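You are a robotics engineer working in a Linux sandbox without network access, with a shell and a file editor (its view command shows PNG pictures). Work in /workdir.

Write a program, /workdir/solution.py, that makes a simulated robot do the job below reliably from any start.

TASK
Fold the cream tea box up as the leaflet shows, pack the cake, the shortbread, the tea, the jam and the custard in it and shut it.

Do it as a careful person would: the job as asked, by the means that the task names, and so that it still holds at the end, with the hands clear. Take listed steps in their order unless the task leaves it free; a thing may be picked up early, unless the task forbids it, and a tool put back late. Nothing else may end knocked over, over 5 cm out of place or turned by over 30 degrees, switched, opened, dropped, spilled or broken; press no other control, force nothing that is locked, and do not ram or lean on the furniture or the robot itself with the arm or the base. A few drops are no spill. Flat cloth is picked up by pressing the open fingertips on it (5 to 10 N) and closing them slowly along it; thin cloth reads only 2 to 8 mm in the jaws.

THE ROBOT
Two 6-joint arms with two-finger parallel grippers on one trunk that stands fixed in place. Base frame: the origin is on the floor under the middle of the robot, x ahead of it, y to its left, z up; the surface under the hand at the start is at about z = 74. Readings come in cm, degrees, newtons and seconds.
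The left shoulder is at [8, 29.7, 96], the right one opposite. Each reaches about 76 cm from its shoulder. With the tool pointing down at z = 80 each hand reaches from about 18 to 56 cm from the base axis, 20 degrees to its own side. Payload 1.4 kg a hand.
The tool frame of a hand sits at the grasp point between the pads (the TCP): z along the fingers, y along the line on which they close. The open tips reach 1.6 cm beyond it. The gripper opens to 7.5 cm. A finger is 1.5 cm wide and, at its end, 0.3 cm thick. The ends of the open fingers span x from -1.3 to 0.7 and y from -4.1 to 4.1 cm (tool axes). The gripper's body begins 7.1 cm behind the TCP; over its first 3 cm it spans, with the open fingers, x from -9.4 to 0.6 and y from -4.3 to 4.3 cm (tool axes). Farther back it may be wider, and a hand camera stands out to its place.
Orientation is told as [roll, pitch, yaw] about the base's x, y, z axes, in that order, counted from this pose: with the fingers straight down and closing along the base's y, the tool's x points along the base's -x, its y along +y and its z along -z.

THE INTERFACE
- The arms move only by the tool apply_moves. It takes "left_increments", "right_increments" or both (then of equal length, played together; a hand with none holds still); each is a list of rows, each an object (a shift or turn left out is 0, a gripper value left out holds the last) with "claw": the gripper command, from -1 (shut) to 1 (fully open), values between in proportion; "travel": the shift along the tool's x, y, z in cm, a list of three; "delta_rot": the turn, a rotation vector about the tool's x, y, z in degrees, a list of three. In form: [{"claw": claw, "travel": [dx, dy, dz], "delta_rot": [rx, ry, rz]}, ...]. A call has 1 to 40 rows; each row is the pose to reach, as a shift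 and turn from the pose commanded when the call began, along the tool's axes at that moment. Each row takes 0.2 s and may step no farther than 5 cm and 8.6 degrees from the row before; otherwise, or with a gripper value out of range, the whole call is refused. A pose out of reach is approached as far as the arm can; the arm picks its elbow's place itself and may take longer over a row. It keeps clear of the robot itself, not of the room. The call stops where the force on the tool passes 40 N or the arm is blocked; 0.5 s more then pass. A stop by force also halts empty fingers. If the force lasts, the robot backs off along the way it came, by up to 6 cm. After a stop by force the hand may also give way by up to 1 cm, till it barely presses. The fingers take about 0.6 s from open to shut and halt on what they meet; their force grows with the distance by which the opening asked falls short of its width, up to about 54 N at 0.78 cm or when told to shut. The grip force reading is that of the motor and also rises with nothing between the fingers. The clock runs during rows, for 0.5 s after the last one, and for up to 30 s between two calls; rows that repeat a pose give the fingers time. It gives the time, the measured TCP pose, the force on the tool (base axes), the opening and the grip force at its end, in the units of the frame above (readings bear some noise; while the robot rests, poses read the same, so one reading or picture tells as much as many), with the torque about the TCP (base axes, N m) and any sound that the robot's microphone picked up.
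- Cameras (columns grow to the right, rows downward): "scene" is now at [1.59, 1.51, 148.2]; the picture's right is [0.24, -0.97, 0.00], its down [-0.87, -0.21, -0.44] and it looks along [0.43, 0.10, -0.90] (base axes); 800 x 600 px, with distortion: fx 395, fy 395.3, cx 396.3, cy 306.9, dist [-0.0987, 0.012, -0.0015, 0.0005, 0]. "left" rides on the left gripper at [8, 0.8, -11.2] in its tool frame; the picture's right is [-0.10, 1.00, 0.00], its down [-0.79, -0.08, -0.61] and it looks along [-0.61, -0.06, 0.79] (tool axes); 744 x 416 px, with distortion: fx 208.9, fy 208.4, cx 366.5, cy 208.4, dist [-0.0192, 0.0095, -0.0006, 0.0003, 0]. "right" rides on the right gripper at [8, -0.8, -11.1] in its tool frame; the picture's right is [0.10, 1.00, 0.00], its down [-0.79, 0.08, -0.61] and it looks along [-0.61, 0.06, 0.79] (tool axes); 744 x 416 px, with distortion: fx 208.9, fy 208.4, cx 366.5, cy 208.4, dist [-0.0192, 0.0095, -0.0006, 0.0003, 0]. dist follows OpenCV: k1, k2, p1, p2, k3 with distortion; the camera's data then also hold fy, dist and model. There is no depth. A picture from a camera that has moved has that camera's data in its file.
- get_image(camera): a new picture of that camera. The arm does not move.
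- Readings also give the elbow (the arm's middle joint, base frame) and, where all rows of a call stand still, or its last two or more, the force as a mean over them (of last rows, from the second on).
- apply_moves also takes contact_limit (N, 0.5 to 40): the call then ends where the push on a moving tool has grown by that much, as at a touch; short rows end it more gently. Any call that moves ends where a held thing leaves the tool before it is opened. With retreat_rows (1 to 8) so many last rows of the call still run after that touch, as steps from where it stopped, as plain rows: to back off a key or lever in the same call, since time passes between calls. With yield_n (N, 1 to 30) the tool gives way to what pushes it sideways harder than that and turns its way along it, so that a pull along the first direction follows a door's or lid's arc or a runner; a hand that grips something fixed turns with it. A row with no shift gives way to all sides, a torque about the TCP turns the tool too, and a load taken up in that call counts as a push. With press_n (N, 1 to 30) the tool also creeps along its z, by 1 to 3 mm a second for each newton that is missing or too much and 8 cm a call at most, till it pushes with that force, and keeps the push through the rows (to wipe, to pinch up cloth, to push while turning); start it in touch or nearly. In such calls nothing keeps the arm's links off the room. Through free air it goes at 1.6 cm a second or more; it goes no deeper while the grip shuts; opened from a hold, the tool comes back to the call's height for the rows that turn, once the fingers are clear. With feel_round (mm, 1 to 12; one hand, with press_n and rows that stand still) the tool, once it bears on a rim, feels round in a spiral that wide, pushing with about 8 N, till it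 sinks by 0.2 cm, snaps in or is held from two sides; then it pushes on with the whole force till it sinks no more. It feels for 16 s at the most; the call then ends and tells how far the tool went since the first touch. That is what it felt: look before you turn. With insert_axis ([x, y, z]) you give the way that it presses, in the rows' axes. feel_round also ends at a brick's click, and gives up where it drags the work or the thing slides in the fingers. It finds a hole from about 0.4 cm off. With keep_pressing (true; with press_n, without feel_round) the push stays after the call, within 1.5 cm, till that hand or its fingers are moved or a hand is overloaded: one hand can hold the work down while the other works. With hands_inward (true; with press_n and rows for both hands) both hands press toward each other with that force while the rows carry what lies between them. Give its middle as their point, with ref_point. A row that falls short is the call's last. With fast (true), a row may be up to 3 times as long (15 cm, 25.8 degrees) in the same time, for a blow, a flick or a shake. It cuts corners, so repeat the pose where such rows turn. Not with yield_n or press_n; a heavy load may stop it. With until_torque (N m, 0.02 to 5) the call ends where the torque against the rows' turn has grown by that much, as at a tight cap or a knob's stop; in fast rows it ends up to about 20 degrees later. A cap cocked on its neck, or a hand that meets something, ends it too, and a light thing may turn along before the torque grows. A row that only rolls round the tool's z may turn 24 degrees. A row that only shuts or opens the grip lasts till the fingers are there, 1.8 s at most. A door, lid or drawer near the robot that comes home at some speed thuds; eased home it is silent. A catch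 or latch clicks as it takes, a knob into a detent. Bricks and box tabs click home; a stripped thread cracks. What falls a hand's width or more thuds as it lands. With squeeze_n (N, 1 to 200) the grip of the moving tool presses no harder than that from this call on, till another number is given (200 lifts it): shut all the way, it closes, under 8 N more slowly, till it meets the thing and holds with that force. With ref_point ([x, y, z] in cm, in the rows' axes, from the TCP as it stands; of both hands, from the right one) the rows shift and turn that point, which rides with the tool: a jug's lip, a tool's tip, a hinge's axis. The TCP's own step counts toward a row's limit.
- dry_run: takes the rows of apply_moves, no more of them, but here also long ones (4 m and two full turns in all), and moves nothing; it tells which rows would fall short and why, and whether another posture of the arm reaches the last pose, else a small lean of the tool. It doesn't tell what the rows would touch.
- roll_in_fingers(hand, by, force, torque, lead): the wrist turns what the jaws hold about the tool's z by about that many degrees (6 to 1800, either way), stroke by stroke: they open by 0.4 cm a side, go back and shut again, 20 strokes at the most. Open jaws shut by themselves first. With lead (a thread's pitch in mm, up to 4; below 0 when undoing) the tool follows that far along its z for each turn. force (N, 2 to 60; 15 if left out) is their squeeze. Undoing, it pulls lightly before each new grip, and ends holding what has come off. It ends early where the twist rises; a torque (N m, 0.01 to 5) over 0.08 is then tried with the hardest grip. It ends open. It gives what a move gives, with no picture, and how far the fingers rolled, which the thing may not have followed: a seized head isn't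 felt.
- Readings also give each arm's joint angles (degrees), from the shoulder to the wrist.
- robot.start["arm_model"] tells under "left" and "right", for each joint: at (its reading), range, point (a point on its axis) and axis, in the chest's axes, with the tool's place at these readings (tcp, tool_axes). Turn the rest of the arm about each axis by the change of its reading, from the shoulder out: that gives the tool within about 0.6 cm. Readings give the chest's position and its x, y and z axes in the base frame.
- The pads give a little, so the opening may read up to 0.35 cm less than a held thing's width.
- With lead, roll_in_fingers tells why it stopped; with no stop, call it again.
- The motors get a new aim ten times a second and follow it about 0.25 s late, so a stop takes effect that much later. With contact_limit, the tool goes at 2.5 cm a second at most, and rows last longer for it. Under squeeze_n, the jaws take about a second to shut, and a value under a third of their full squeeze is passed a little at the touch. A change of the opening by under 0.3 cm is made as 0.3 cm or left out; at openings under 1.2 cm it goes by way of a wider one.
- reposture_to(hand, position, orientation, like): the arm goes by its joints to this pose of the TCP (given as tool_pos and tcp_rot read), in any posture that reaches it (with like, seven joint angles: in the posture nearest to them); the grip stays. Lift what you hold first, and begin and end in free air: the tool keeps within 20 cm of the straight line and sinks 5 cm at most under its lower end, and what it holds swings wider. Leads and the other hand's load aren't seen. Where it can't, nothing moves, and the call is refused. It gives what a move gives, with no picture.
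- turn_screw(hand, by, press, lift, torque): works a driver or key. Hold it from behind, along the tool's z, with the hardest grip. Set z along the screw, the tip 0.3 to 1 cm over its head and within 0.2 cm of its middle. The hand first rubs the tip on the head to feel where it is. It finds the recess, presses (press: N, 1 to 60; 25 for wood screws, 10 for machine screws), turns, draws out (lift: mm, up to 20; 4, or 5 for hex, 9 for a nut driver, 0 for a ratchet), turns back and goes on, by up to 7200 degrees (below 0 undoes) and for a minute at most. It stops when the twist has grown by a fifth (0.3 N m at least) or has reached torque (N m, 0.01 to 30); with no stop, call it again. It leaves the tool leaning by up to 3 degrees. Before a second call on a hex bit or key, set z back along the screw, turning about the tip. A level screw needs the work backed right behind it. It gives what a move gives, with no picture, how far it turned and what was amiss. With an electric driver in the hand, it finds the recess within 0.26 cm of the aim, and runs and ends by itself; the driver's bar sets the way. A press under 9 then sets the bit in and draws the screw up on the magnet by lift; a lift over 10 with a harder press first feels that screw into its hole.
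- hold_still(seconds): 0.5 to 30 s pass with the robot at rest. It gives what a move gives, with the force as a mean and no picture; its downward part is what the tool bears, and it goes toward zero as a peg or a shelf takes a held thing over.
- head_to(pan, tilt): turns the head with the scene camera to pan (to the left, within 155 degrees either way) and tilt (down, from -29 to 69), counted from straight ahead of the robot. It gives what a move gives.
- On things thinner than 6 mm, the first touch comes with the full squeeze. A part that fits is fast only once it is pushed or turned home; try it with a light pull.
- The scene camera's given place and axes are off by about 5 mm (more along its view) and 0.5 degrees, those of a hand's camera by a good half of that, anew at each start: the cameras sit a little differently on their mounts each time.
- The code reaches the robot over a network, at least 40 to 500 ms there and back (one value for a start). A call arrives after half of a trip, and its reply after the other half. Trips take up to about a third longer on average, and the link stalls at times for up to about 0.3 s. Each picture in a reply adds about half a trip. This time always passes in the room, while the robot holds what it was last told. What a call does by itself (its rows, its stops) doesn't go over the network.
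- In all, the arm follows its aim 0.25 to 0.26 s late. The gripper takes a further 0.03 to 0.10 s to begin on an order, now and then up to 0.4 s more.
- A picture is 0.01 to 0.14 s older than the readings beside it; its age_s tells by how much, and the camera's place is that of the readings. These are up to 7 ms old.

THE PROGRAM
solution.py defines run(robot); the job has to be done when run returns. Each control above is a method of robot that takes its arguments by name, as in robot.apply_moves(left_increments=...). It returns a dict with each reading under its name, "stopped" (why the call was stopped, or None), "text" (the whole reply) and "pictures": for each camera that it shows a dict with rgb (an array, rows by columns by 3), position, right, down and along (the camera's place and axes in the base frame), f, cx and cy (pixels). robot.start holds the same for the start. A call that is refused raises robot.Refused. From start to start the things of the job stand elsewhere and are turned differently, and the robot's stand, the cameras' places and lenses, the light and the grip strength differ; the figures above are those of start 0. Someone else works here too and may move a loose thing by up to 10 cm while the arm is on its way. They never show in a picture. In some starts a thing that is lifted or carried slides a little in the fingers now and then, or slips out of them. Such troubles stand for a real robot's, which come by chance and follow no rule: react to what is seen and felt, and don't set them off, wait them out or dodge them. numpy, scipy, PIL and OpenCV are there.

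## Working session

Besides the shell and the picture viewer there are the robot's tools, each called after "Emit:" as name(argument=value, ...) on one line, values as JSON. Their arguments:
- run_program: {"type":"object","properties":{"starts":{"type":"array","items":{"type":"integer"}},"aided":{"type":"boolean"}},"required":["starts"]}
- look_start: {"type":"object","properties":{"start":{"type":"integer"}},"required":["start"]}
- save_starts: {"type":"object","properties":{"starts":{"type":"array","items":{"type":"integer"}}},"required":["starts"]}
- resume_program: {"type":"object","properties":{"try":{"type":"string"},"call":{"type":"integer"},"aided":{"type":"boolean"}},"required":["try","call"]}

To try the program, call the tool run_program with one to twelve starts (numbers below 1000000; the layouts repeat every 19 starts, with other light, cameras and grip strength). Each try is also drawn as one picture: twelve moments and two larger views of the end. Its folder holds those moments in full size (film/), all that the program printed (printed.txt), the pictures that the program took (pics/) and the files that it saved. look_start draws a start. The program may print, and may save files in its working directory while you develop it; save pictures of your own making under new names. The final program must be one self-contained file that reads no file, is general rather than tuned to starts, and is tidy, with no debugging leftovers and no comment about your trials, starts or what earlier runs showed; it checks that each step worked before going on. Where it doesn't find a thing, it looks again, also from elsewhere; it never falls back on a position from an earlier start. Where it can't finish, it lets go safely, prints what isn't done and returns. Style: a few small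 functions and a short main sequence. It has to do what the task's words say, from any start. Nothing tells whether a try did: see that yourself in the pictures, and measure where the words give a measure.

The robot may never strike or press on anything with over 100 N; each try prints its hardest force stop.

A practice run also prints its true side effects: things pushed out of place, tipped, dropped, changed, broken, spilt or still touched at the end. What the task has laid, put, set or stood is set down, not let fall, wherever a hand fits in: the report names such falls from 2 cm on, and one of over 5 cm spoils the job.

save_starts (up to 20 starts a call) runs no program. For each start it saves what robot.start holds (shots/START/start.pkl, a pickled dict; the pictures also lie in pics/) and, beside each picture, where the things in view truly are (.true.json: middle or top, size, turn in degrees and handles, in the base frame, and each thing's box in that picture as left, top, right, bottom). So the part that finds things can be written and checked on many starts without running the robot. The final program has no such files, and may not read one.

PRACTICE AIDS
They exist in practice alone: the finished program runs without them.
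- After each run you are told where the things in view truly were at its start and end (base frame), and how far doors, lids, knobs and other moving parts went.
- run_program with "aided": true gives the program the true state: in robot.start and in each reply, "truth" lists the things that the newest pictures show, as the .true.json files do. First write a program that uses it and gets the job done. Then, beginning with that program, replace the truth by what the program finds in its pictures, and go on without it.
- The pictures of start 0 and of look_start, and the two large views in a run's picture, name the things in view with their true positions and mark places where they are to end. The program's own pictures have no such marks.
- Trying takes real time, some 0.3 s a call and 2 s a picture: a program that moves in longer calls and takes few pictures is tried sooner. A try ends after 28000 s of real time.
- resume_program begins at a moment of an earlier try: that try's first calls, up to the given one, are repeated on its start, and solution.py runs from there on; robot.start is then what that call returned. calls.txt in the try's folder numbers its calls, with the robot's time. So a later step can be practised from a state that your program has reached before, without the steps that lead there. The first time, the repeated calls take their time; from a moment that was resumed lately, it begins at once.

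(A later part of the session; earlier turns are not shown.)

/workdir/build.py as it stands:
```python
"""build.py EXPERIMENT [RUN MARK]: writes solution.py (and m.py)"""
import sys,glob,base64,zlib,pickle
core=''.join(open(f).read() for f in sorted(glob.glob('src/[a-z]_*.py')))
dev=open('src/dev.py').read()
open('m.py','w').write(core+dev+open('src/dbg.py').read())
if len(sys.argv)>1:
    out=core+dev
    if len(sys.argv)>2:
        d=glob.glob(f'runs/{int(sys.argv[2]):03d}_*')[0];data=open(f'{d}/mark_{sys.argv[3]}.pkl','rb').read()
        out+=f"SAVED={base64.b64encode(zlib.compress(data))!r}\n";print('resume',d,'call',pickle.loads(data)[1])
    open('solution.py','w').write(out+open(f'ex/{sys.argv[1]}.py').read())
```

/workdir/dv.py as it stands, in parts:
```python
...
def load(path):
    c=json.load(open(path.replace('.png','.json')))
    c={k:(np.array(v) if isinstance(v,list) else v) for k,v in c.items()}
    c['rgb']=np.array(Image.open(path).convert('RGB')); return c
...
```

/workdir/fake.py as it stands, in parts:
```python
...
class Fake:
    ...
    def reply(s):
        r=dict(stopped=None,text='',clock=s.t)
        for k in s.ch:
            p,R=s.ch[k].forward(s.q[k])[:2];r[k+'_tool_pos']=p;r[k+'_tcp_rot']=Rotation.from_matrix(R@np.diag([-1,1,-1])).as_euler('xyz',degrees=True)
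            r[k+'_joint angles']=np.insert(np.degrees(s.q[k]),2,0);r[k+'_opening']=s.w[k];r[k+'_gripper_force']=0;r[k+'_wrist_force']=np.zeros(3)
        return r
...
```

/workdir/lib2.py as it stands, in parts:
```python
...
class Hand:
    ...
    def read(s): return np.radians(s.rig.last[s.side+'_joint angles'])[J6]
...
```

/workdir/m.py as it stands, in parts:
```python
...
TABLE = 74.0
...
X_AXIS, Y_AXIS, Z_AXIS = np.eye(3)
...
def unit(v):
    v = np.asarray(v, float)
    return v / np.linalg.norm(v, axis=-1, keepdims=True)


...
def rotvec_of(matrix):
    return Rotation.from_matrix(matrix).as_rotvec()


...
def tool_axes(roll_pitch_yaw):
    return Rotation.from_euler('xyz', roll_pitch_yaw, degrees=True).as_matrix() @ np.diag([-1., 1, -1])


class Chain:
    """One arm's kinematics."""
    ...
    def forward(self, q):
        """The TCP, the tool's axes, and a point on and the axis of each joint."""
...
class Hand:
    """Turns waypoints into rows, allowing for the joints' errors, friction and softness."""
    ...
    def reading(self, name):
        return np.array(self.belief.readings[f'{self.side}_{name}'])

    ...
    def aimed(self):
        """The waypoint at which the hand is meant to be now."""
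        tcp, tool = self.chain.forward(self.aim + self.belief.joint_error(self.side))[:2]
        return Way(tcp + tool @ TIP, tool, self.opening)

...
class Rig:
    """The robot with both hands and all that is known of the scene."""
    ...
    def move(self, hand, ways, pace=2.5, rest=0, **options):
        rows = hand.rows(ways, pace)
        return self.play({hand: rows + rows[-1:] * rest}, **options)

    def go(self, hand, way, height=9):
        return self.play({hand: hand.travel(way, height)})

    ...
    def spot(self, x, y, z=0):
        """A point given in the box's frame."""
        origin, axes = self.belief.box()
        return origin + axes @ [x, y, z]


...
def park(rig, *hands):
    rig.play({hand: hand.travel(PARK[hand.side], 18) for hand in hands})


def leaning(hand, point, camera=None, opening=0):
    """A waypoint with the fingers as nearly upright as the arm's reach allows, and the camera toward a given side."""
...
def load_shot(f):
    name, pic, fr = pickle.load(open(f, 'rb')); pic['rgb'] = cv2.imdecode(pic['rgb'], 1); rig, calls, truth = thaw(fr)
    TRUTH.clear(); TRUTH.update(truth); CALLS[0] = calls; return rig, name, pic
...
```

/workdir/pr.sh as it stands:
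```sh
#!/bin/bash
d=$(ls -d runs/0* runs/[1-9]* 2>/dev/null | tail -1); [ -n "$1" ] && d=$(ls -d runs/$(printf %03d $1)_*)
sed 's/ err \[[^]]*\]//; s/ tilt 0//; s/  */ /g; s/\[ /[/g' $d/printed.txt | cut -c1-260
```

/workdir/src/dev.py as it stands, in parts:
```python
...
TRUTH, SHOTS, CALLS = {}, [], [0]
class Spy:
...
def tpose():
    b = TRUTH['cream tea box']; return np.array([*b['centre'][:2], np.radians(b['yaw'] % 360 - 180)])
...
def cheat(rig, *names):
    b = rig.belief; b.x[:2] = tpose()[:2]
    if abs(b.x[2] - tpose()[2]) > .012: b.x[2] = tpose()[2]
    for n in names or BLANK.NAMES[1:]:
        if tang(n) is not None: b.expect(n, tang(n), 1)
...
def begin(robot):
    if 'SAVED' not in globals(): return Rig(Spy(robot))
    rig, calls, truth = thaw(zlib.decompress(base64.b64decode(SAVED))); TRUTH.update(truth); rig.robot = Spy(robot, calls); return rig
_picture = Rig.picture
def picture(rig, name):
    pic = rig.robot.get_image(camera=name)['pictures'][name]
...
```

```bash
cd /workdir && ./pr.sh | head -32 | cut -c1-220
```

```text
shut r aim [11.61 -2. 0.13] tips [8.72 -1.71 -0.05] [14.91 -1.67 -0.23] F [6.74 4.27 16.3 ] w 6.19 13.0 | call 30 box [39.4 -10.7 -3. ] LS:2/-0
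rolled r aim [11.15 -2. 2.12] tips [8.5 -1.86 0. ] [13.21 -1.83 3.46] F [-0.47 1.78 14.8 ] w 5.84 0.1 | call 31 box [39.4 -10.7 -3. ] LS:12/-0
shut r aim [11.56 -2. 0.13] tips [9.67 -1.45 -0.04] [14.52 -1.47 -0.14] F [-0.08 -0.5 16.2 ] w 4.85 15.5 | call 37 box [39.2 -10.7 -3. ] LS:15/-0
rolled r aim [10.61 -2. 1.73] tips [9.24 -1.58 -0.05] [13.06 -1.61 2.87] F [2.42 2. 13.2 ] w 4.81 13.1 | call 38 box [39.2 -10.7 -3. ] LS:54/-0
left side | call 40 box [39.1 -10.7 -3. ] LS:22/22
shut r aim [-11.61 -2. 0.13] tips [-14.73 -2.38 -0.17] [-9.12 -2.41 0.01] F [-4.8 -2.05 15.7 ] w 5.61 14.0 | call 45 box [38.8 -10.6 -3. ] LS:22/22
rolled r aim [-10.92 -2. 1.95] tips [-13.34 -2.27 3.36] [-9.05 -2.33 0.11] F [-3.97 -2.51 14.9 ] w 5.38 2.0 | call 46 box [38.8 -10.6 -3. ] LS:22/22 RS:42/0
shut r aim [-11.56 -2. 0.13] tips [-14.77 -2.35 -0.14] [-9.46 -2.34 -0.03] F [-7.46 -0.99 17.3 ] w 5.31 10.7 | call 50 box [38.5 -10.6 -3. ] LS:22/22 RS:16/0
rolled r aim [-10.8 -2. 1.86] tips [-13.37 -2.18 3.22] [-9.34 -2.24 0.12] F [-3.23 -1.37 15. ] w 5.08 0.1 | call 51 box [38.5 -10.6 -3. ] LS:22/22 RS:58/0
right side | call 53 box [38.6 -10.6 -3. ] LS:22/22 RS:25/25
shut r aim [-0. 15.91 0.13] tips [-0.16 19.5 -0.07] [-0.22 13.66 0.01] F [3.51 5.69 18.6 ] w 5.84 14.8 | call 56 box [38.6 -11.1 -3. ] top:2/-0 inner:1/-0 LS:22/22 RS:25/25
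rolled r aim [-0. 15.49 2.02] tips [-0.29 17.91 3.43] [-0.4 13.46 -0.01] F [2.55 2.84 16.7 ] w 5.63 3.7 | call 57 box [38.6 -11.1 -3. ] top:30/-0 inner:15/-0 LS:22/22 RS:25/25
shut r aim [-0. 15.87 0.13] tips [-0.11 19.46 -0.12] [-0.16 13.66 0.03] F [2.86 6.66 20.1 ] w 5.8 15.0 | call 59 box [38.6 -11.1 -3. ] top:9/-0 LS:22/22 RS:25/25
rolled r aim [-0. 15.47 2.01] tips [-0.33 17.89 3.38] [-0.42 13.48 -0.03] F [2.5 1.93 16.2 ] w 5.57 3.4 | call 60 box [38.6 -11.1 -3. ] top:37/-0 inner:14/-0 LS:22/22 RS:25/25
inner | call 62 box [38.5 -11.3 -3. ] top:10/10 inner:-1/-1 LS:22/22 RS:25/25
=== MARK pried | call 63 box [38.5 -11.3 -3. ] top:10/10 inner:-1/-1 LS:22/22 RS:25/25
ready r aim [11.83 -4.5 0.65] tips [8.1 -4.52 0.77] [15.39 -4.52 0.81] F [0.73 -0.56 2.9 ] w 7.29 0.0 | call 67 box [38.5 -11.3 -3. ] top:10/10 inner:-1/-1 LS:9/22 RS:25/25
edge r aim [9.14 -4.5 3.58] tips [4.65 -4.92 2.8 ] [9.65 -4.95 2.45] F [6.79 2.26 -1.7 ] w 5.01 0.0 | call 68 box [38.5 -11.3 -3. ] top:10/10 inner:-1/-1 LS:12/22 RS:25/25
face r aim [6.06 -4.5 3.73] tips [0.61 -5.46 1.99] [4.1 -5.49 1.55] F [5.19 2.17 -2.3 ] w 3.52 0.1 | call 69 box [38.5 -11.3 -3. ] top:10/10 inner:-1/-1 LS:12/22 RS:25/25
face r aim [3.95 -4.5 0.91] tips [-0.44 -5.3 0.32] [3.07 -5.33 0.01] F [2.76 0.75 8. ] w 3.52 0.0 | call 70 box [38.5 -11.3 -3. ] top:10/10 inner:-1/-1 LS:12/22 RS:25/25
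off r aim [8.65 -4.5 7.15] tips [5.58 -4.52 6.1 ] [10.62 -4.46 6. ] F [-1.14 0.74 -2.7 ] w 5.04 0.0 | call 71 box [38.5 -11.3 -3. ] top:10/10 inner:-1/-1 LS:12/22 RS:25/25
ready r aim [-11.73 -4.5 0.88] tips [-16.65 -5.34 0.71] [-9.16 -5.35 0.46] F [1.35 -0.83 2.8 ] w 7.5 0.1 | call 73 box [38.5 -11.3 -3. ] top:10/10 inner:-1/-1 LS:12/12 RS:25/25
edge r aim [-9.41 -4.5 3.47] tips [-12.74 -4.48 3.22] [-7.7 -4.46 3.14] F [-4.72 0.35 -1.2 ] w 5.04 1.6 | call 74 box [38.6 -11.3 -3. ] top:10/10 inner:-1/-1 LS:12/12 RS:44/25
face r aim [-6.06 -4.5 3.73] tips [-10.47 -5.2 3.84] [-6.9 -5.19 3.53] F [-10.86 -1.07 5.1 ] w 3.59 3.3 | call 75 box [39.4 -11.4 0. ] top:10/10 inner:-1/-1 LS:12/12 RS:59/25
face r aim [-3.95 -4.5 0.91] tips [-11.32 -5.98 1.37] [-7.77 -6.03 0.7 ] F [-11.89 -0.52 10.7 ] w 3.61 3.6 | call 76 box [40.4 -11.3 4. ] top:10/10 inner:-1/-1 LS:12/12 RS:25/25
off r aim [-8.65 -4.5 7.15] tips [-11.63 -4.36 6.95] [-6.59 -4.35 6.86] F [0.15 -0.89 -2. ] w 5.04 0.0 | call 77 box [40.4 -11.3 4. ] top:10/10 inner:-1/-1 LS:12/12 RS:28/25
=== MARK sides | call 77 box [40.4 -11.3 4. ] top:10/10 inner:-1/-1 LS:12/12 RS:28/29
ready r aim [11.9 -11.42 3.5 ] tips [11.24 -11.34 3.12] F [1.2 0.02 1.8 ] w 0.0 35.3 | call 79 box [40.4 -11.3 4. ] top:10/10 inner:-1/-1 LS:12/12 RS:28/29
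ear r aim [5.4 -8.77 3.5 ] tips [4.75 -8.15 2.7 ] F [7.47 0.68 -1.6 ] w 0.0 35.3 | call 80 box [40.4 -11.3 4. ] top:10/10 inner:-1/-1 LS:12/12 RS:28/29
ear r aim [6.01 -5.24 3.5 ] tips [6.42 -4.74 3.55] F [-7.49 -2.48 0.5 ] w 0.0 35.5 | call 81 box [40.4 -11.3 4. ] top:10/10 inner:-1/-1 LS:12/12 RS:28/29
off r aim [6.24 -10.77 7.5 ] tips [6.17 -10.57 7. ] F [-1.18 0.38 -1.4 ] w 0.0 35.3 | call 82 box [40.4 -11.3 4. ] top:10/10 inner:-1/-1 LS:12/12 RS:28/29
ready r aim [-13.2 -11.42 3.5 ] tips [-14.5 -11.22 3.29] F [0.34 -0.93 1.3 ] w 0.0 35.5 | call 84 box [40.4 -11.3 4. ] top:10/10 inner:-1/-1 LS:12/12 RS:28/29
```

View /workdir/runs/024_start9/film.png

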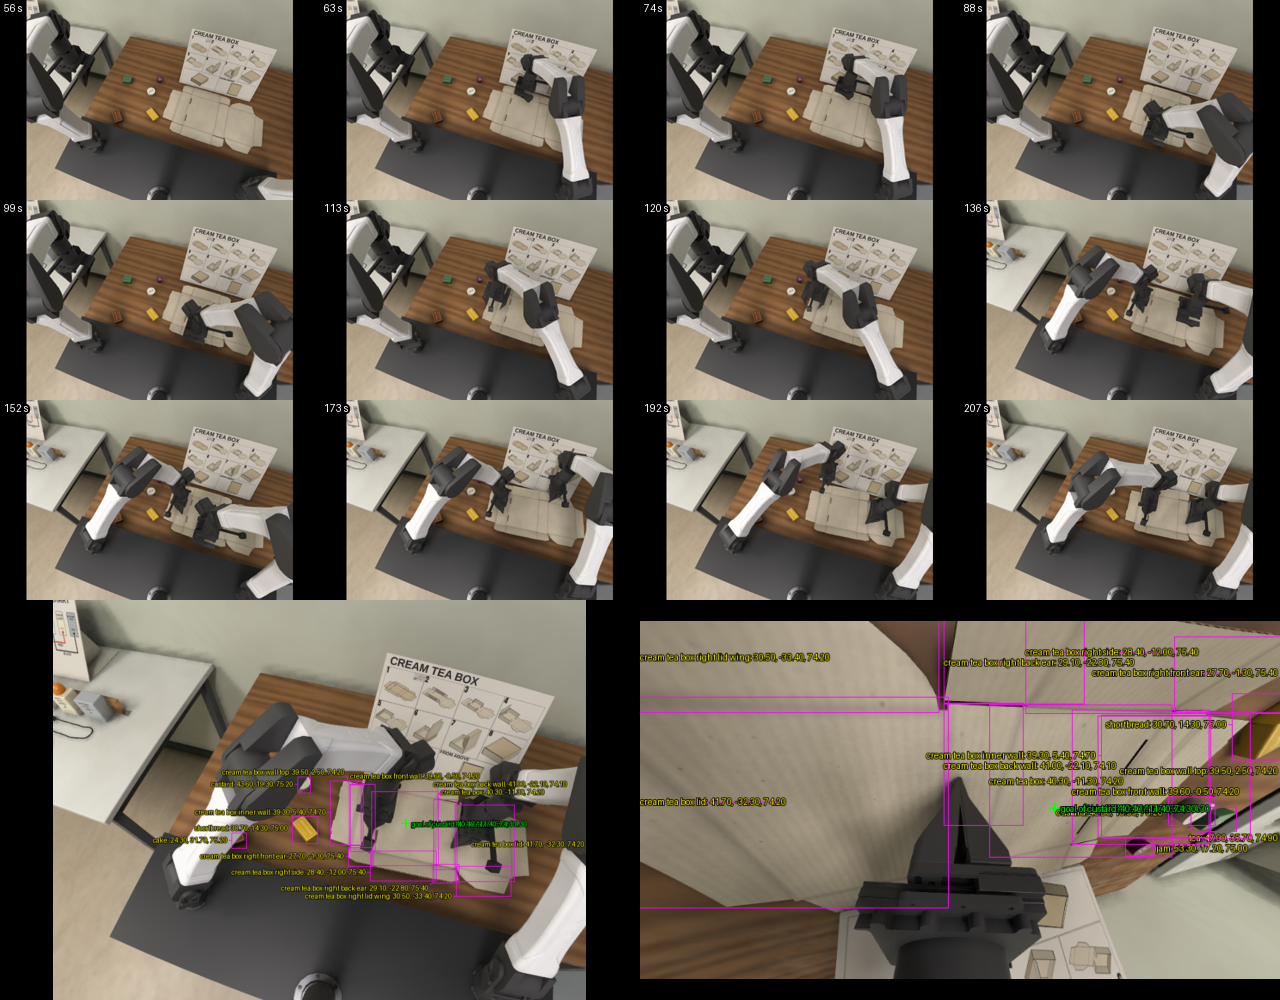

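```bash
cd /workdir && python3 - <<'EOF'
s=open('src/dev.py').read()
s=s.replace("""    b = rig.belief; b.x[:2] = tpose()[:2]
    if abs(b.x[2] - tpose()[2]) > .012: b.x[2] = tpose()[2]
""","""    b = rig.belief; want = tpose() + rig.offset; b.x[:2] = want[:2]
    if abs(b.x[2] - want[2]) > .012: b.x[2] = want[2]
""")
s=s.replace("rig.robot = Spy(robot, calls); return rig","rig.robot = Spy(robot, calls)\n    if not hasattr(rig, 'offset'): rig.offset = (rig.belief.x[:3] - tpose()) * [1, 1, 0]; print('offset', rig.offset)\n    return rig")
s+='''_play = Rig.play
def play(rig, plans, **options):
    before = {h: (h.aim, h.command, h.drag, h.torque, h.bias, rig.belief.joints[h.side]) for h in plans}
    ok = _play(rig, plans, **options)
    with open('track.log', 'a') as f:
        for h in plans: print(CALLS[0], int(h.side == 'right'), int(ok), len(plans[h]), *np.concatenate(before[h]).round(5), *rig.belief.joints[h.side].round(5), *h.reading('wrist_force'), *h.reading('moment'), file=f)
    return ok
Rig.play = play
'''
open('src/dev.py','w').write(s)
EOF
cat > ex/e7.py <<'EOF'
def run(robot):
    rig = begin(robot); L, R = rig.left, rig.right
    rng = np.random.default_rng(1)
    for hand, ys in ((R, (-20, 0)), (L, (2, 16))):
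        for k in range(7):
            p = rig.spot(rng.uniform(-12, 12), rng.uniform(*ys), 6)
            cam = -X_AXIS if k % 2 or hand is L else -Y_AXIS
            rig.go(hand, leaning(hand, p, cam), 9)
            for j in range(7):
                d = unit(rng.normal(size=3) * [1, 1, .6]) * rng.choice([.5, 1.5, 3])
                q = hand.aimed().point + d; q[2] = np.clip(q[2], TABLE + 3, TABLE + 9)
                rig.move(hand, [leaning(hand, q, cam)], rng.choice([.5, 1, 2.5]))
        park(rig, hand)
EOF
python3 build.py e7 17 cal && python3 t6.py e7 17 cal; rm -f track.log
```

```text
resume runs/017_start9 call 27
offset [0.58 0.77 0.  ]Traceback (most recent call last):
  File "/workdir/t6.py", line 20, in <module>
    t=time.time();m.run(f);print('robot s',f.t,'cpu',time.time()-t)
                  ~~~~~^^^
  File "<string>", line 8, in run
  File "/workdir/m.py", line 666, in go
    return self.play({hand: hand.travel(way, height)})
           ~~~~~~~~~^^^^^^^^^^^^^^^^^^^^^^^^^^^^^^^^^^
  File "/workdir/m.py", line 913, in play
    for h in plans: print(CALLS[0], int(h.side == 'right'), int(ok), len(plans[h]), *np.concatenate(before[h]).round(5), *rig.belief.joints[h.side].round(5), *h.reading('wrist_force'), *h.reading('moment'), file=f)
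                                                                                                                                                                                          ~~~~~~~~~^^^^^^^^^^
  File "/workdir/m.py", line 564, in reading
    return np.array(self.belief.readings[f'{self.side}_{name}'])
                    ~~~~~~~~~~~~~~~~~~~~^^^^^^^^^^^^^^^^^^^^^^^
KeyError: 'right_moment'
```

Emit:
resume_program(try="runs/017_start9", call=27, aided=true)

```text
start 9: the program ran to its end; ended at 227 s after 114 calls; force stops 0; side effects: none; picture: runs/025_start9/film.png
truly, at the start (base frame, cm): cream tea box middle [39.3, -10.7, 74.1], turned 177.0 degrees; cake middle [24.3, 31.7, 75.2], turned 40.0 degrees; cream tea box inside top [39.3, -10.8, 74.3], turned 177.0 degrees; shortbread middle [30.7, 14.3, 75.0], turned -126.0 degrees; tea middle [47.9, 35.7, 74.9], turned -82.0 degrees; jam middle [53.3, 17.2, 75.0], turned -121.0 degrees; custard middle [43.6, 19.3, 75.2], turned 138.0 degrees; cream tea box right front ear middle [27.6, 0.7, 74.1], turned to -0.0 degrees (shut 90.0, open 0.0); cream tea box right side middle [27.0, -10.0, 74.1], turned to 0.0 degrees (shut 90.0, open 0.0); cream tea box front wall middle [39.9, 0.1, 74.1], turned to -0.0 degrees (shut 90.0, open 0.0); cream tea box wall top middle [40.1, 3.1, 74.1], turned to -0.0 degrees (shut 90.0, open 0.0); cream tea box right back ear middle [26.4, -20.7, 74.1], turned to 0.0 degrees (shut 90.0, open 0.0); cream tea box inner wall middle [40.2, 6.1, 74.1], turned to -0.0 degrees (shut 90.0, open 0.0); cream tea box back wall middle [38.7, -21.5, 74.1], turned to -0.0 degrees (shut 90.0, open 0.0); cream tea box left front ear middle [52.2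, -0.6, 74.1], turned to -0.0 degrees (shut 90.0, open 0.0); cream tea box left side middle [51.6, -11.4, 74.1], turned to 0.0 degrees (shut 90.0, open 0.0)
truly, at the end (base frame, cm): cream tea box middle [39.3, -10.7, 74.1], turned 177.0 degrees; cake middle [24.3, 31.7, 75.2], turned 40.0 degrees; cream tea box inside top [39.3, -10.8, 74.3], turned 177.0 degrees; shortbread middle [30.7, 14.3, 75.0], turned -126.0 degrees; tea middle [47.9, 35.7, 74.9], turned -82.0 degrees; jam middle [53.3, 17.2, 75.0], turned -121.0 degrees; custard middle [43.6, 19.3, 75.2], turned 138.0 degrees; cream tea box right lid wing middle [26.9, -31.5, 74.1], turned to 0.0 degrees (shut 90.0, open 0.0); cream tea box lid flap middle [37.6, -41.6, 74.1], turned to 0.0 degrees (shut 90.0, open 0.0); cream tea box lid middle [38.1, -31.8, 74.1], turned to 0.0 degrees (shut 90.0, open 0.0); cream tea box right back ear middle [26.4, -20.7, 74.1], turned to 0.0 degrees (shut 90.0, open 0.0); cream tea box back wall middle [38.7, -21.5, 74.1], turned to -0.0 degrees (shut 90.0, open 0.0); cream tea box left lid wing middle [49.3, -32.7, 74.1], turned to 0.0 degrees (shut 90.0, open 0.0)
truly, parts that move: cream tea box right front ear turns from 90 (shut) to 0 (open) degrees: -0 at the start, -0 to -0 on the way, -0 at the end; cream tea box right side turns from 90 (shut) to 0 (open) degrees: 0 at the start, 0 to 0 on the way, 0 at the end; cream tea box front wall turns from 90 (shut) to 0 (open) degrees: -0 at the start, -0 to -0 on the way, -0 at the end; cream tea box wall top turns from 90 (shut) to 0 (open) degrees: -0 at the start, -0 to -0 on the way, -0 at the end; cream tea box right back ear turns from 90 (shut) to 0 (open) degrees: 0 at the start, 0 to 0 on the way,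 0 at the end; cream tea box inner wall turns from 90 (shut) to 0 (open) degrees: -0 at the start, -0 to -0 on the way, -0 at the end; cream tea box back wall turns from 90 (shut) to 0 (open) degrees: -0 at the start, -0 to -0 on the way, -0 at the end; cream tea box left front ear turns from 90 (shut) to 0 (open) degrees: -0 at the start, -0 to -0 on the way, -0 at the end
offset [0.58 0.77 0.  ]
```

```bash
cd /workdir && sed -i "s/r\[k+'_wrist_force'\]=np.zeros(3)/r[k+'_wrist_force']=np.zeros(3);r[k+'_moment']=np.zeros(3)/" fake.py && cat > an5.py <<'EOF'
import numpy as np,sys,glob
import matplotlib
EOF
cat > an5.py <<'EOF'
import numpy as np,sys,glob,cv2
np.set_printoptions(suppress=True,precision=2,linewidth=170)
D=np.loadtxt(glob.glob(f'runs/{int(sys.argv[1]):03d}_*/track.log')[0])
im=np.full((2*300,6*250,3),255,np.uint8)
for side in(0,1):
    d=D[D[:,1]==side];aim,cmd,drag,tq,bias,q0,q1=(d[:,4+6*k:10+6*k] for k in range(7))
    e=np.degrees(cmd-q1);mv=np.degrees(q1-q0)
    print('side',side)
    for j in range(6):
        m=np.abs(mv[:,j])>.15;m&=d[:,3]<12
        A=np.c_[np.sign(mv[m,j]),np.ones(m.sum())];c=np.linalg.lstsq(A,e[m,j],rcond=None)[0]
        print(j,'fric,bias',c,'res',(e[m,j]-A@c).std().round(2),'aim err',np.degrees(aim-q1)[:,j].std().round(2),np.degrees(aim-q1)[:,j].mean().round(2))
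        o=np.array([j*250+125,side*300+150]);cv2.line(im,tuple(o-[120,0]),tuple(o+[120,0]),(200,200,200));cv2.line(im,tuple(o-[0,140]),tuple(o+[0,140]),(200,200,200))
        for a,b,n in zip(mv[:,j],e[:,j],d[:,3]): cv2.circle(im,tuple(np.int32(o+[np.clip(a*20,-120,120),-b*60])),2,(0,0,255) if n>11 else (255,0,0),-1)
cv2.imwrite('v/a.png',im)
EOF
python3 an5.py 25
```

```text
side 0
0 fric,bias [0.25 0.01] res 0.19 aim err 0.21 0.02
1 fric,bias [1.1  0.26] res 1.01 aim err 0.67 0.16
2 fric,bias [0.57 0.72] res 0.67 aim err 0.53 0.66
3 fric,bias [ 0.7  -0.74] res 0.65 aim err 0.5 -0.71
4 fric,bias [ 0.54 -0.26] res 0.12 aim err 0.4 -0.41
5 fric,bias [0.57 0.01] res 0.14 aim err 0.2 -0.04
side 1
0 fric,bias [ 0.33 -0.05] res 0.16 aim err 0.19 -0.05
1 fric,bias [1.21 0.44] res 0.45 aim err 0.45 0.36
2 fric,bias [0.88 0.26] res 0.28 aim err 0.3 0.26
3 fric,bias [ 0.75 -0.69] res 0.48 aim err 0.4 -0.75
4 fric,bias [0. 0.] res nan aim err 0.12 -0.28
5 fric,bias [ 0.65 -0.15] res 0.18 aim err 0.2 -0.12
numpy/_core/_methods.py:222: RuntimeWarning: Degrees of freedom <= 0 for slice
  ret = _var(a, axis=axis, dtype=dtype, out=out, ddof=ddof,
numpy/_core/_methods.py:180: RuntimeWarning: invalid value encountered in divide
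  arrmean = um.true_divide(arrmean, div, out=arrmean,
numpy/_core/_methods.py:214: RuntimeWarning: invalid value encountered in scalar divide
  ret = ret.dtype.type(ret / rcount)
```

View /workdir/v/a.png

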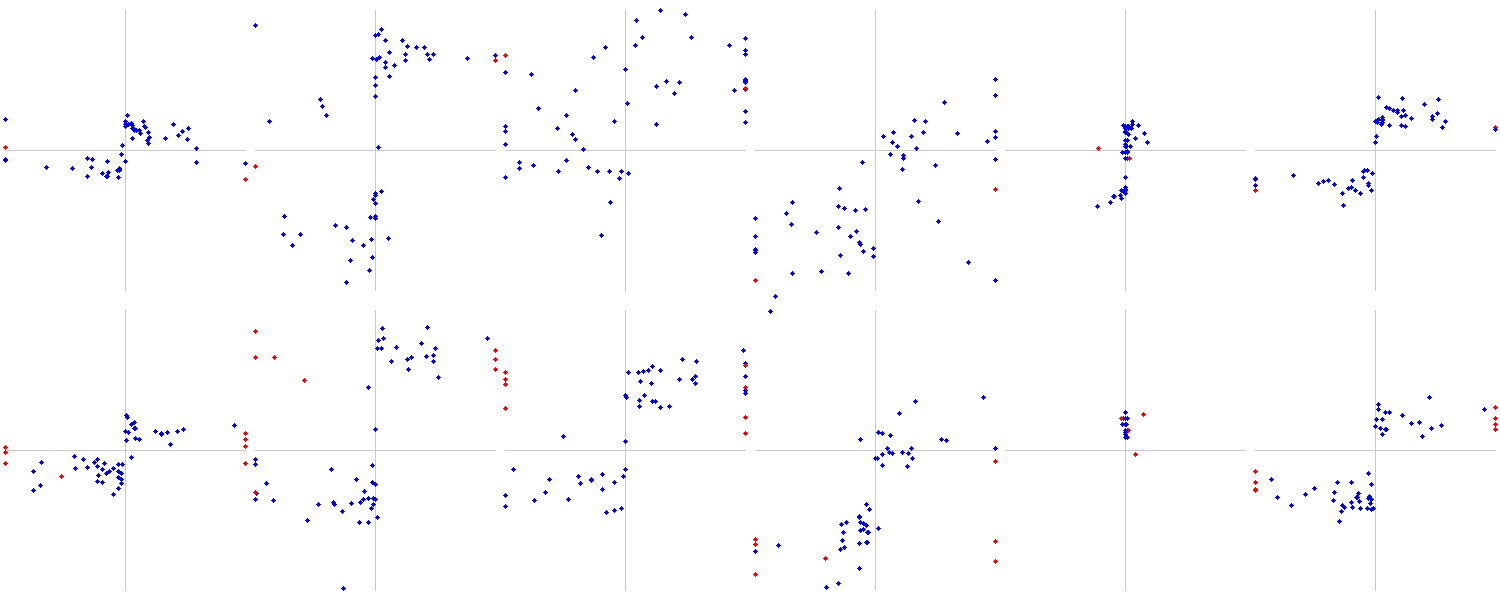

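```bash
cd /workdir && cat > an6.py <<'EOF'
from m import *
import sys,glob
dd=glob.glob(f'runs/{int(sys.argv[1]):03d}_*')[0];D=np.loadtxt(dd+'/track.log');n=int(dd.split('start')[-1]);s=pickle.load(open(f'shots/{n}/start.pkl','rb'))
for side,nm in enumerate(('left','right')):
    ch=Chain(s,nm);d=D[D[:,1]==side];aim,cmd,drag,tq,bias,q0,q1,W=(d[:,4+6*k:10+6*k] for k in range(8))
    tau=[];Js=[]
    for q,w in zip(q1,W):
        t,R,P,A=ch.forward(q);J=np.c_[np.cross(A,t-P),A].T;Js.append(J);tau.append(-J.T@np.r_[w[:3],100*w[3:]])
    tau=np.array(tau);e=cmd-q1;mv=q1-q0
    for j in range(6):
        A=np.c_[tau[:,j],np.ones(len(d))];c=np.linalg.lstsq(A,e[:,j],rcond=None)[0];m=(np.abs(mv[:,j])>.003)&(d[:,3]<12)
        c2=np.linalg.lstsq(np.c_[np.sign(mv[m,j]),np.ones(m.sum())],tau[m,j],rcond=None)[0] if m.sum()>3 else np.zeros(2)
        print(nm,j,'K',round(1/c[0]),'off',np.degrees(c[1]).round(2),'res',np.degrees(e[:,j]-A@c).std().round(2),'| tau fric,bias',c2,'res',(tau[m,j]-np.c_[np.sign(mv[m,j]),np.ones(m.sum())]@c2).std().round(1))
    r=e-tau/Hand.STIFFNESS
    for k in range(0,len(d),4): print(int(d[k,0]),ch.forward(q1[k])[0],'cart res',(Js[k]@r[k])*[1,1,1,57,57,57],'aim err',(Js[k]@(q1[k]-aim[k]))[:3])
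    print('rms aim err',np.array([(J@(a-b))[:3] for J,a,b in zip(Js,q1,aim)]).std(0))
EOF
python3 an6.py 25 2>/dev/null; python3 - <<'EOF'
from m import *
import glob
for f in sorted(glob.glob('runs/017_start9/shot_*.pkl')):
    rig,name,pic=load_shot(f)
    if name=='scene': continue
    h=getattr(rig,name);p,R=h.chain.forward(rig.belief.joints[name])[:2]
    print(name,h.reading('tool_pos'),h.reading('tool_pos')-p,np.degrees(rotvec_of(tool_axes(h.reading('tcp_rot'))@R.T)))
EOF
```

```text
left 0 K 11636 off 0.07 res 0.29 | tau fric,bias [ 9.08 -3.02] res 28.3
left 1 K -6947 off 0.23 res 1.14 | tau fric,bias [-60.77  -7.25] res 83.5
left 2 K 18165 off 0.78 res 0.59 | tau fric,bias [171.66  -9.01] res 106.9
left 3 K -17841 off -0.87 res 0.78 | tau fric,bias [-95.66 -21.62] res 143.4
left 4 K 3663 off -0.06 res 0.36 | tau fric,bias [ 9.28 -2.65] res 9.7
left 5 K 8859 off 0.05 res 0.54 | tau fric,bias [7.37 3.15] res 20.6
85 [45.54 -2.73 83.19] cart res [ 0.15 -0.01 -1.06 -0.63  0.38  0.49] aim err [-0.67 -0.65  0.87]
89 [41.78 -7.6  82.35] cart res [ 1.18 -0.86  0.01 -2.39 -2.78  0.79] aim err [ 0.03  0.17 -0.27]
93 [41.85 -5.22 82.37] cart res [ 0.79 -0.75 -0.47 -2.04 -1.81 -0.14] aim err [0.01 0.4  0.08]
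97 [41.35 -5.31 79.19] cart res [ 3.48 -3.5   2.2  -8.21 -9.26  0.97] aim err [ 0.15  0.27 -0.14]
101 [48.47 -2.85 82.  ] cart res [ 1.55 -1.33  0.61 -3.06 -3.96 -0.22] aim err [ 0.09  0.8  -0.36]
105 [41.94 -2.24 79.43] cart res [ 2.21 -1.19  1.06 -3.8  -5.23  0.54] aim err [-0.01  0.03 -0.16]
109 [39.5  -3.36 82.46] cart res [ 0.38 -0.42 -0.88 -1.09 -0.66  0.59] aim err [-0.25 -0.01  0.26]
113 [37.47 -6.07 83.2 ] cart res [-2.99  2.67 -2.61  7.37  7.06 -0.91] aim err [ 0.53 -0.09  0.96]
117 [35.03  2.94 82.79] cart res [-0.28 -0.02 -1.07  0.04  1.23 -0.33] aim err [0.1  0.34 0.71]
121 [34.8   1.76 83.53] cart res [ 2.43 -1.98  0.71 -5.01 -6.12  1.24] aim err [-0.04  0.15 -0.01]
125 [49.75 -0.15 83.1 ] cart res [-0.51 -0.15 -1.4  -0.43  1.59 -0.77] aim err [-0.1   0.2   0.76]
129 [49.8   1.27 82.01] cart res [ 3.7  -2.51  2.83 -6.69 -9.27  0.36] aim err [-0.33  0.11 -0.48]
133 [37.14 -5.11 82.2 ] cart res [ 1.35 -1.68 -0.05 -3.93 -3.18  0.85] aim err [-0.26 -0.14  0.01]
137 [36.68 -1.22 78.89] cart res [ 2.97 -2.3   1.06 -6.06 -6.83  0.77] aim err [-0.    0.23 -0.26]
141 [ 24.8   44.47 100.28] cart res [ 1.18  0.77 -0.06  2.09 -3.11 -1.04] aim err [-0.67  0.05  0.45]
rms aim err [0.28 0.27 0.56]
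right 0 K 7147 off -0.06 res 0.27 | tau fric,bias [15.34 -1.83] res 23.8
right 1 K -6576 off 0.28 res 1.11 | tau fric,bias [-41.73 -16.18] res 47.9
right 2 K 11157 off 0.39 res 0.33 | tau fric,bias [167.06 -12.7 ] res 46.2
right 3 K -24035 off -0.87 res 0.85 | tau fric,bias [-31.2    3.56] res 125.1
right 4 K 55995 off 0.41 res 0.13 | tau fric,bias [0. 0.] res nan
right 5 K 3360 off -0.28 res 0.62 | tau fric,bias [4.66 3.64] res 12.0
28 [ 39.48 -11.94  82.6 ] cart res [-0.   -0.05 -1.22 -0.28  0.2   0.38] aim err [-0.31  0.14  0.67]
32 [ 39.41 -12.03  82.78] cart res [ 1.76  1.1   0.12  2.23 -4.77  0.7 ] aim err [0.14 0.06 0.48]
36 [ 38.27 -28.59  82.38] cart res [ 0.36 -0.02 -0.85 -0.21 -0.49 -0.37] aim err [-0.45 -0.22  0.37]
40 [ 34.55 -32.42  82.61] cart res [ 2.61 -0.39 -0.08 -0.09 -6.95  0.08] aim err [-0.19  0.18  0.36]
44 [ 32.6  -30.41  82.25] cart res [ 0.16 -0.17 -0.78 -0.78 -0.64  0.9 ] aim err [-0.32 -0.17  0.41]
48 [ 33.77 -28.53  82.99] cart res [-1.81 -0.58 -0.68 -2.13  4.64 -0.62] aim err [ 0.38 -0.13  0.37]
52 [ 42.71 -27.34  82.43] cart res [ 0.07 -0.26 -0.95 -0.2   0.17 -0.62] aim err [-0.26  0.02  0.42]
56 [ 45.33 -25.81  82.69] cart res [-3.54 -0.29 -1.26 -1.49  9.12  0.16] aim err [ 0.02 -0.12  0.64]
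60 [ 41.02 -14.48  82.49] cart res [ 0.11 -0.14 -1.29 -0.93  0.33  0.65] aim err [-0.39 -0.13  0.56]
64 [ 38.67 -17.77  82.78] cart res [-0.04 -0.52 -1.06 -0.54  0.57 -0.06] aim err [-0.09  0.08  0.44]
68 [ 49.58 -23.47  82.61] cart res [-0.1  -0.09 -1.12 -0.11  0.5  -0.38] aim err [-0.13 -0.11  0.6 ]
72 [ 50.06 -25.86  80.28] cart res [  4.95   0.21   1.2    0.08 -12.82  -0.26] aim err [-0.75 -0.27 -0.57]
76 [ 32.59 -12.64  82.41] cart res [-0.28 -0.24 -0.94 -0.96  0.52  0.57] aim err [ 0.01 -0.01  0.46]
80 [ 31.07 -14.65  83.78] cart res [ 1.67  1.24  0.05  2.58 -4.49  0.56] aim err [-0.08 -0.19  0.25]
84 [ 20.48 -47.77 100.36] cart res [ 0.38 -0.55 -0.02 -2.2  -1.46 -0.23] aim err [-0.42 -0.08  0.32]
rms aim err [0.2  0.11 0.27]
right [ 39.01 -16.08  88.13] [ 0.   -0.01  0.05] [-0.   -0.01  0.01]
right [ 40.34 -24.73  80.96] [-0.06  0.02 -0.01] [-0.04  0.06 -0.  ]
right [ 34.82 -32.31  80.66] [-0.01  0.02 -0.01] [-0.01  0.02  0.01]
right [ 45.09 -15.04  80.3 ] [-0.01  0.02 -0.02] [-0.   -0.01  0.01]
right [36.67 -7.14 80.01] [ 0.05 -0.02  0.02] [-0.03 -0.05 -0.04]
right [ 39.46 -10.64  80.6 ] [0.02 0.02 0.02] [-0.   -0.04  0.03]
left [40.52  0.66 88.25] [ 0.01 -0.03  0.  ] [ 0.01 -0.02  0.  ]
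left [36.1  -2.77 80.98] [ 0.04 -0.03  0.03] [-0.1  -0.07  0.  ]
left [45.23  0.42 82.13] [0.01 0.03 0.  ] [-0.05  0.03  0.09]
left [ 32.72 -10.49  79.76] [-0.02 -0.02  0.02] [ 0.01  0.04 -0.02]
```

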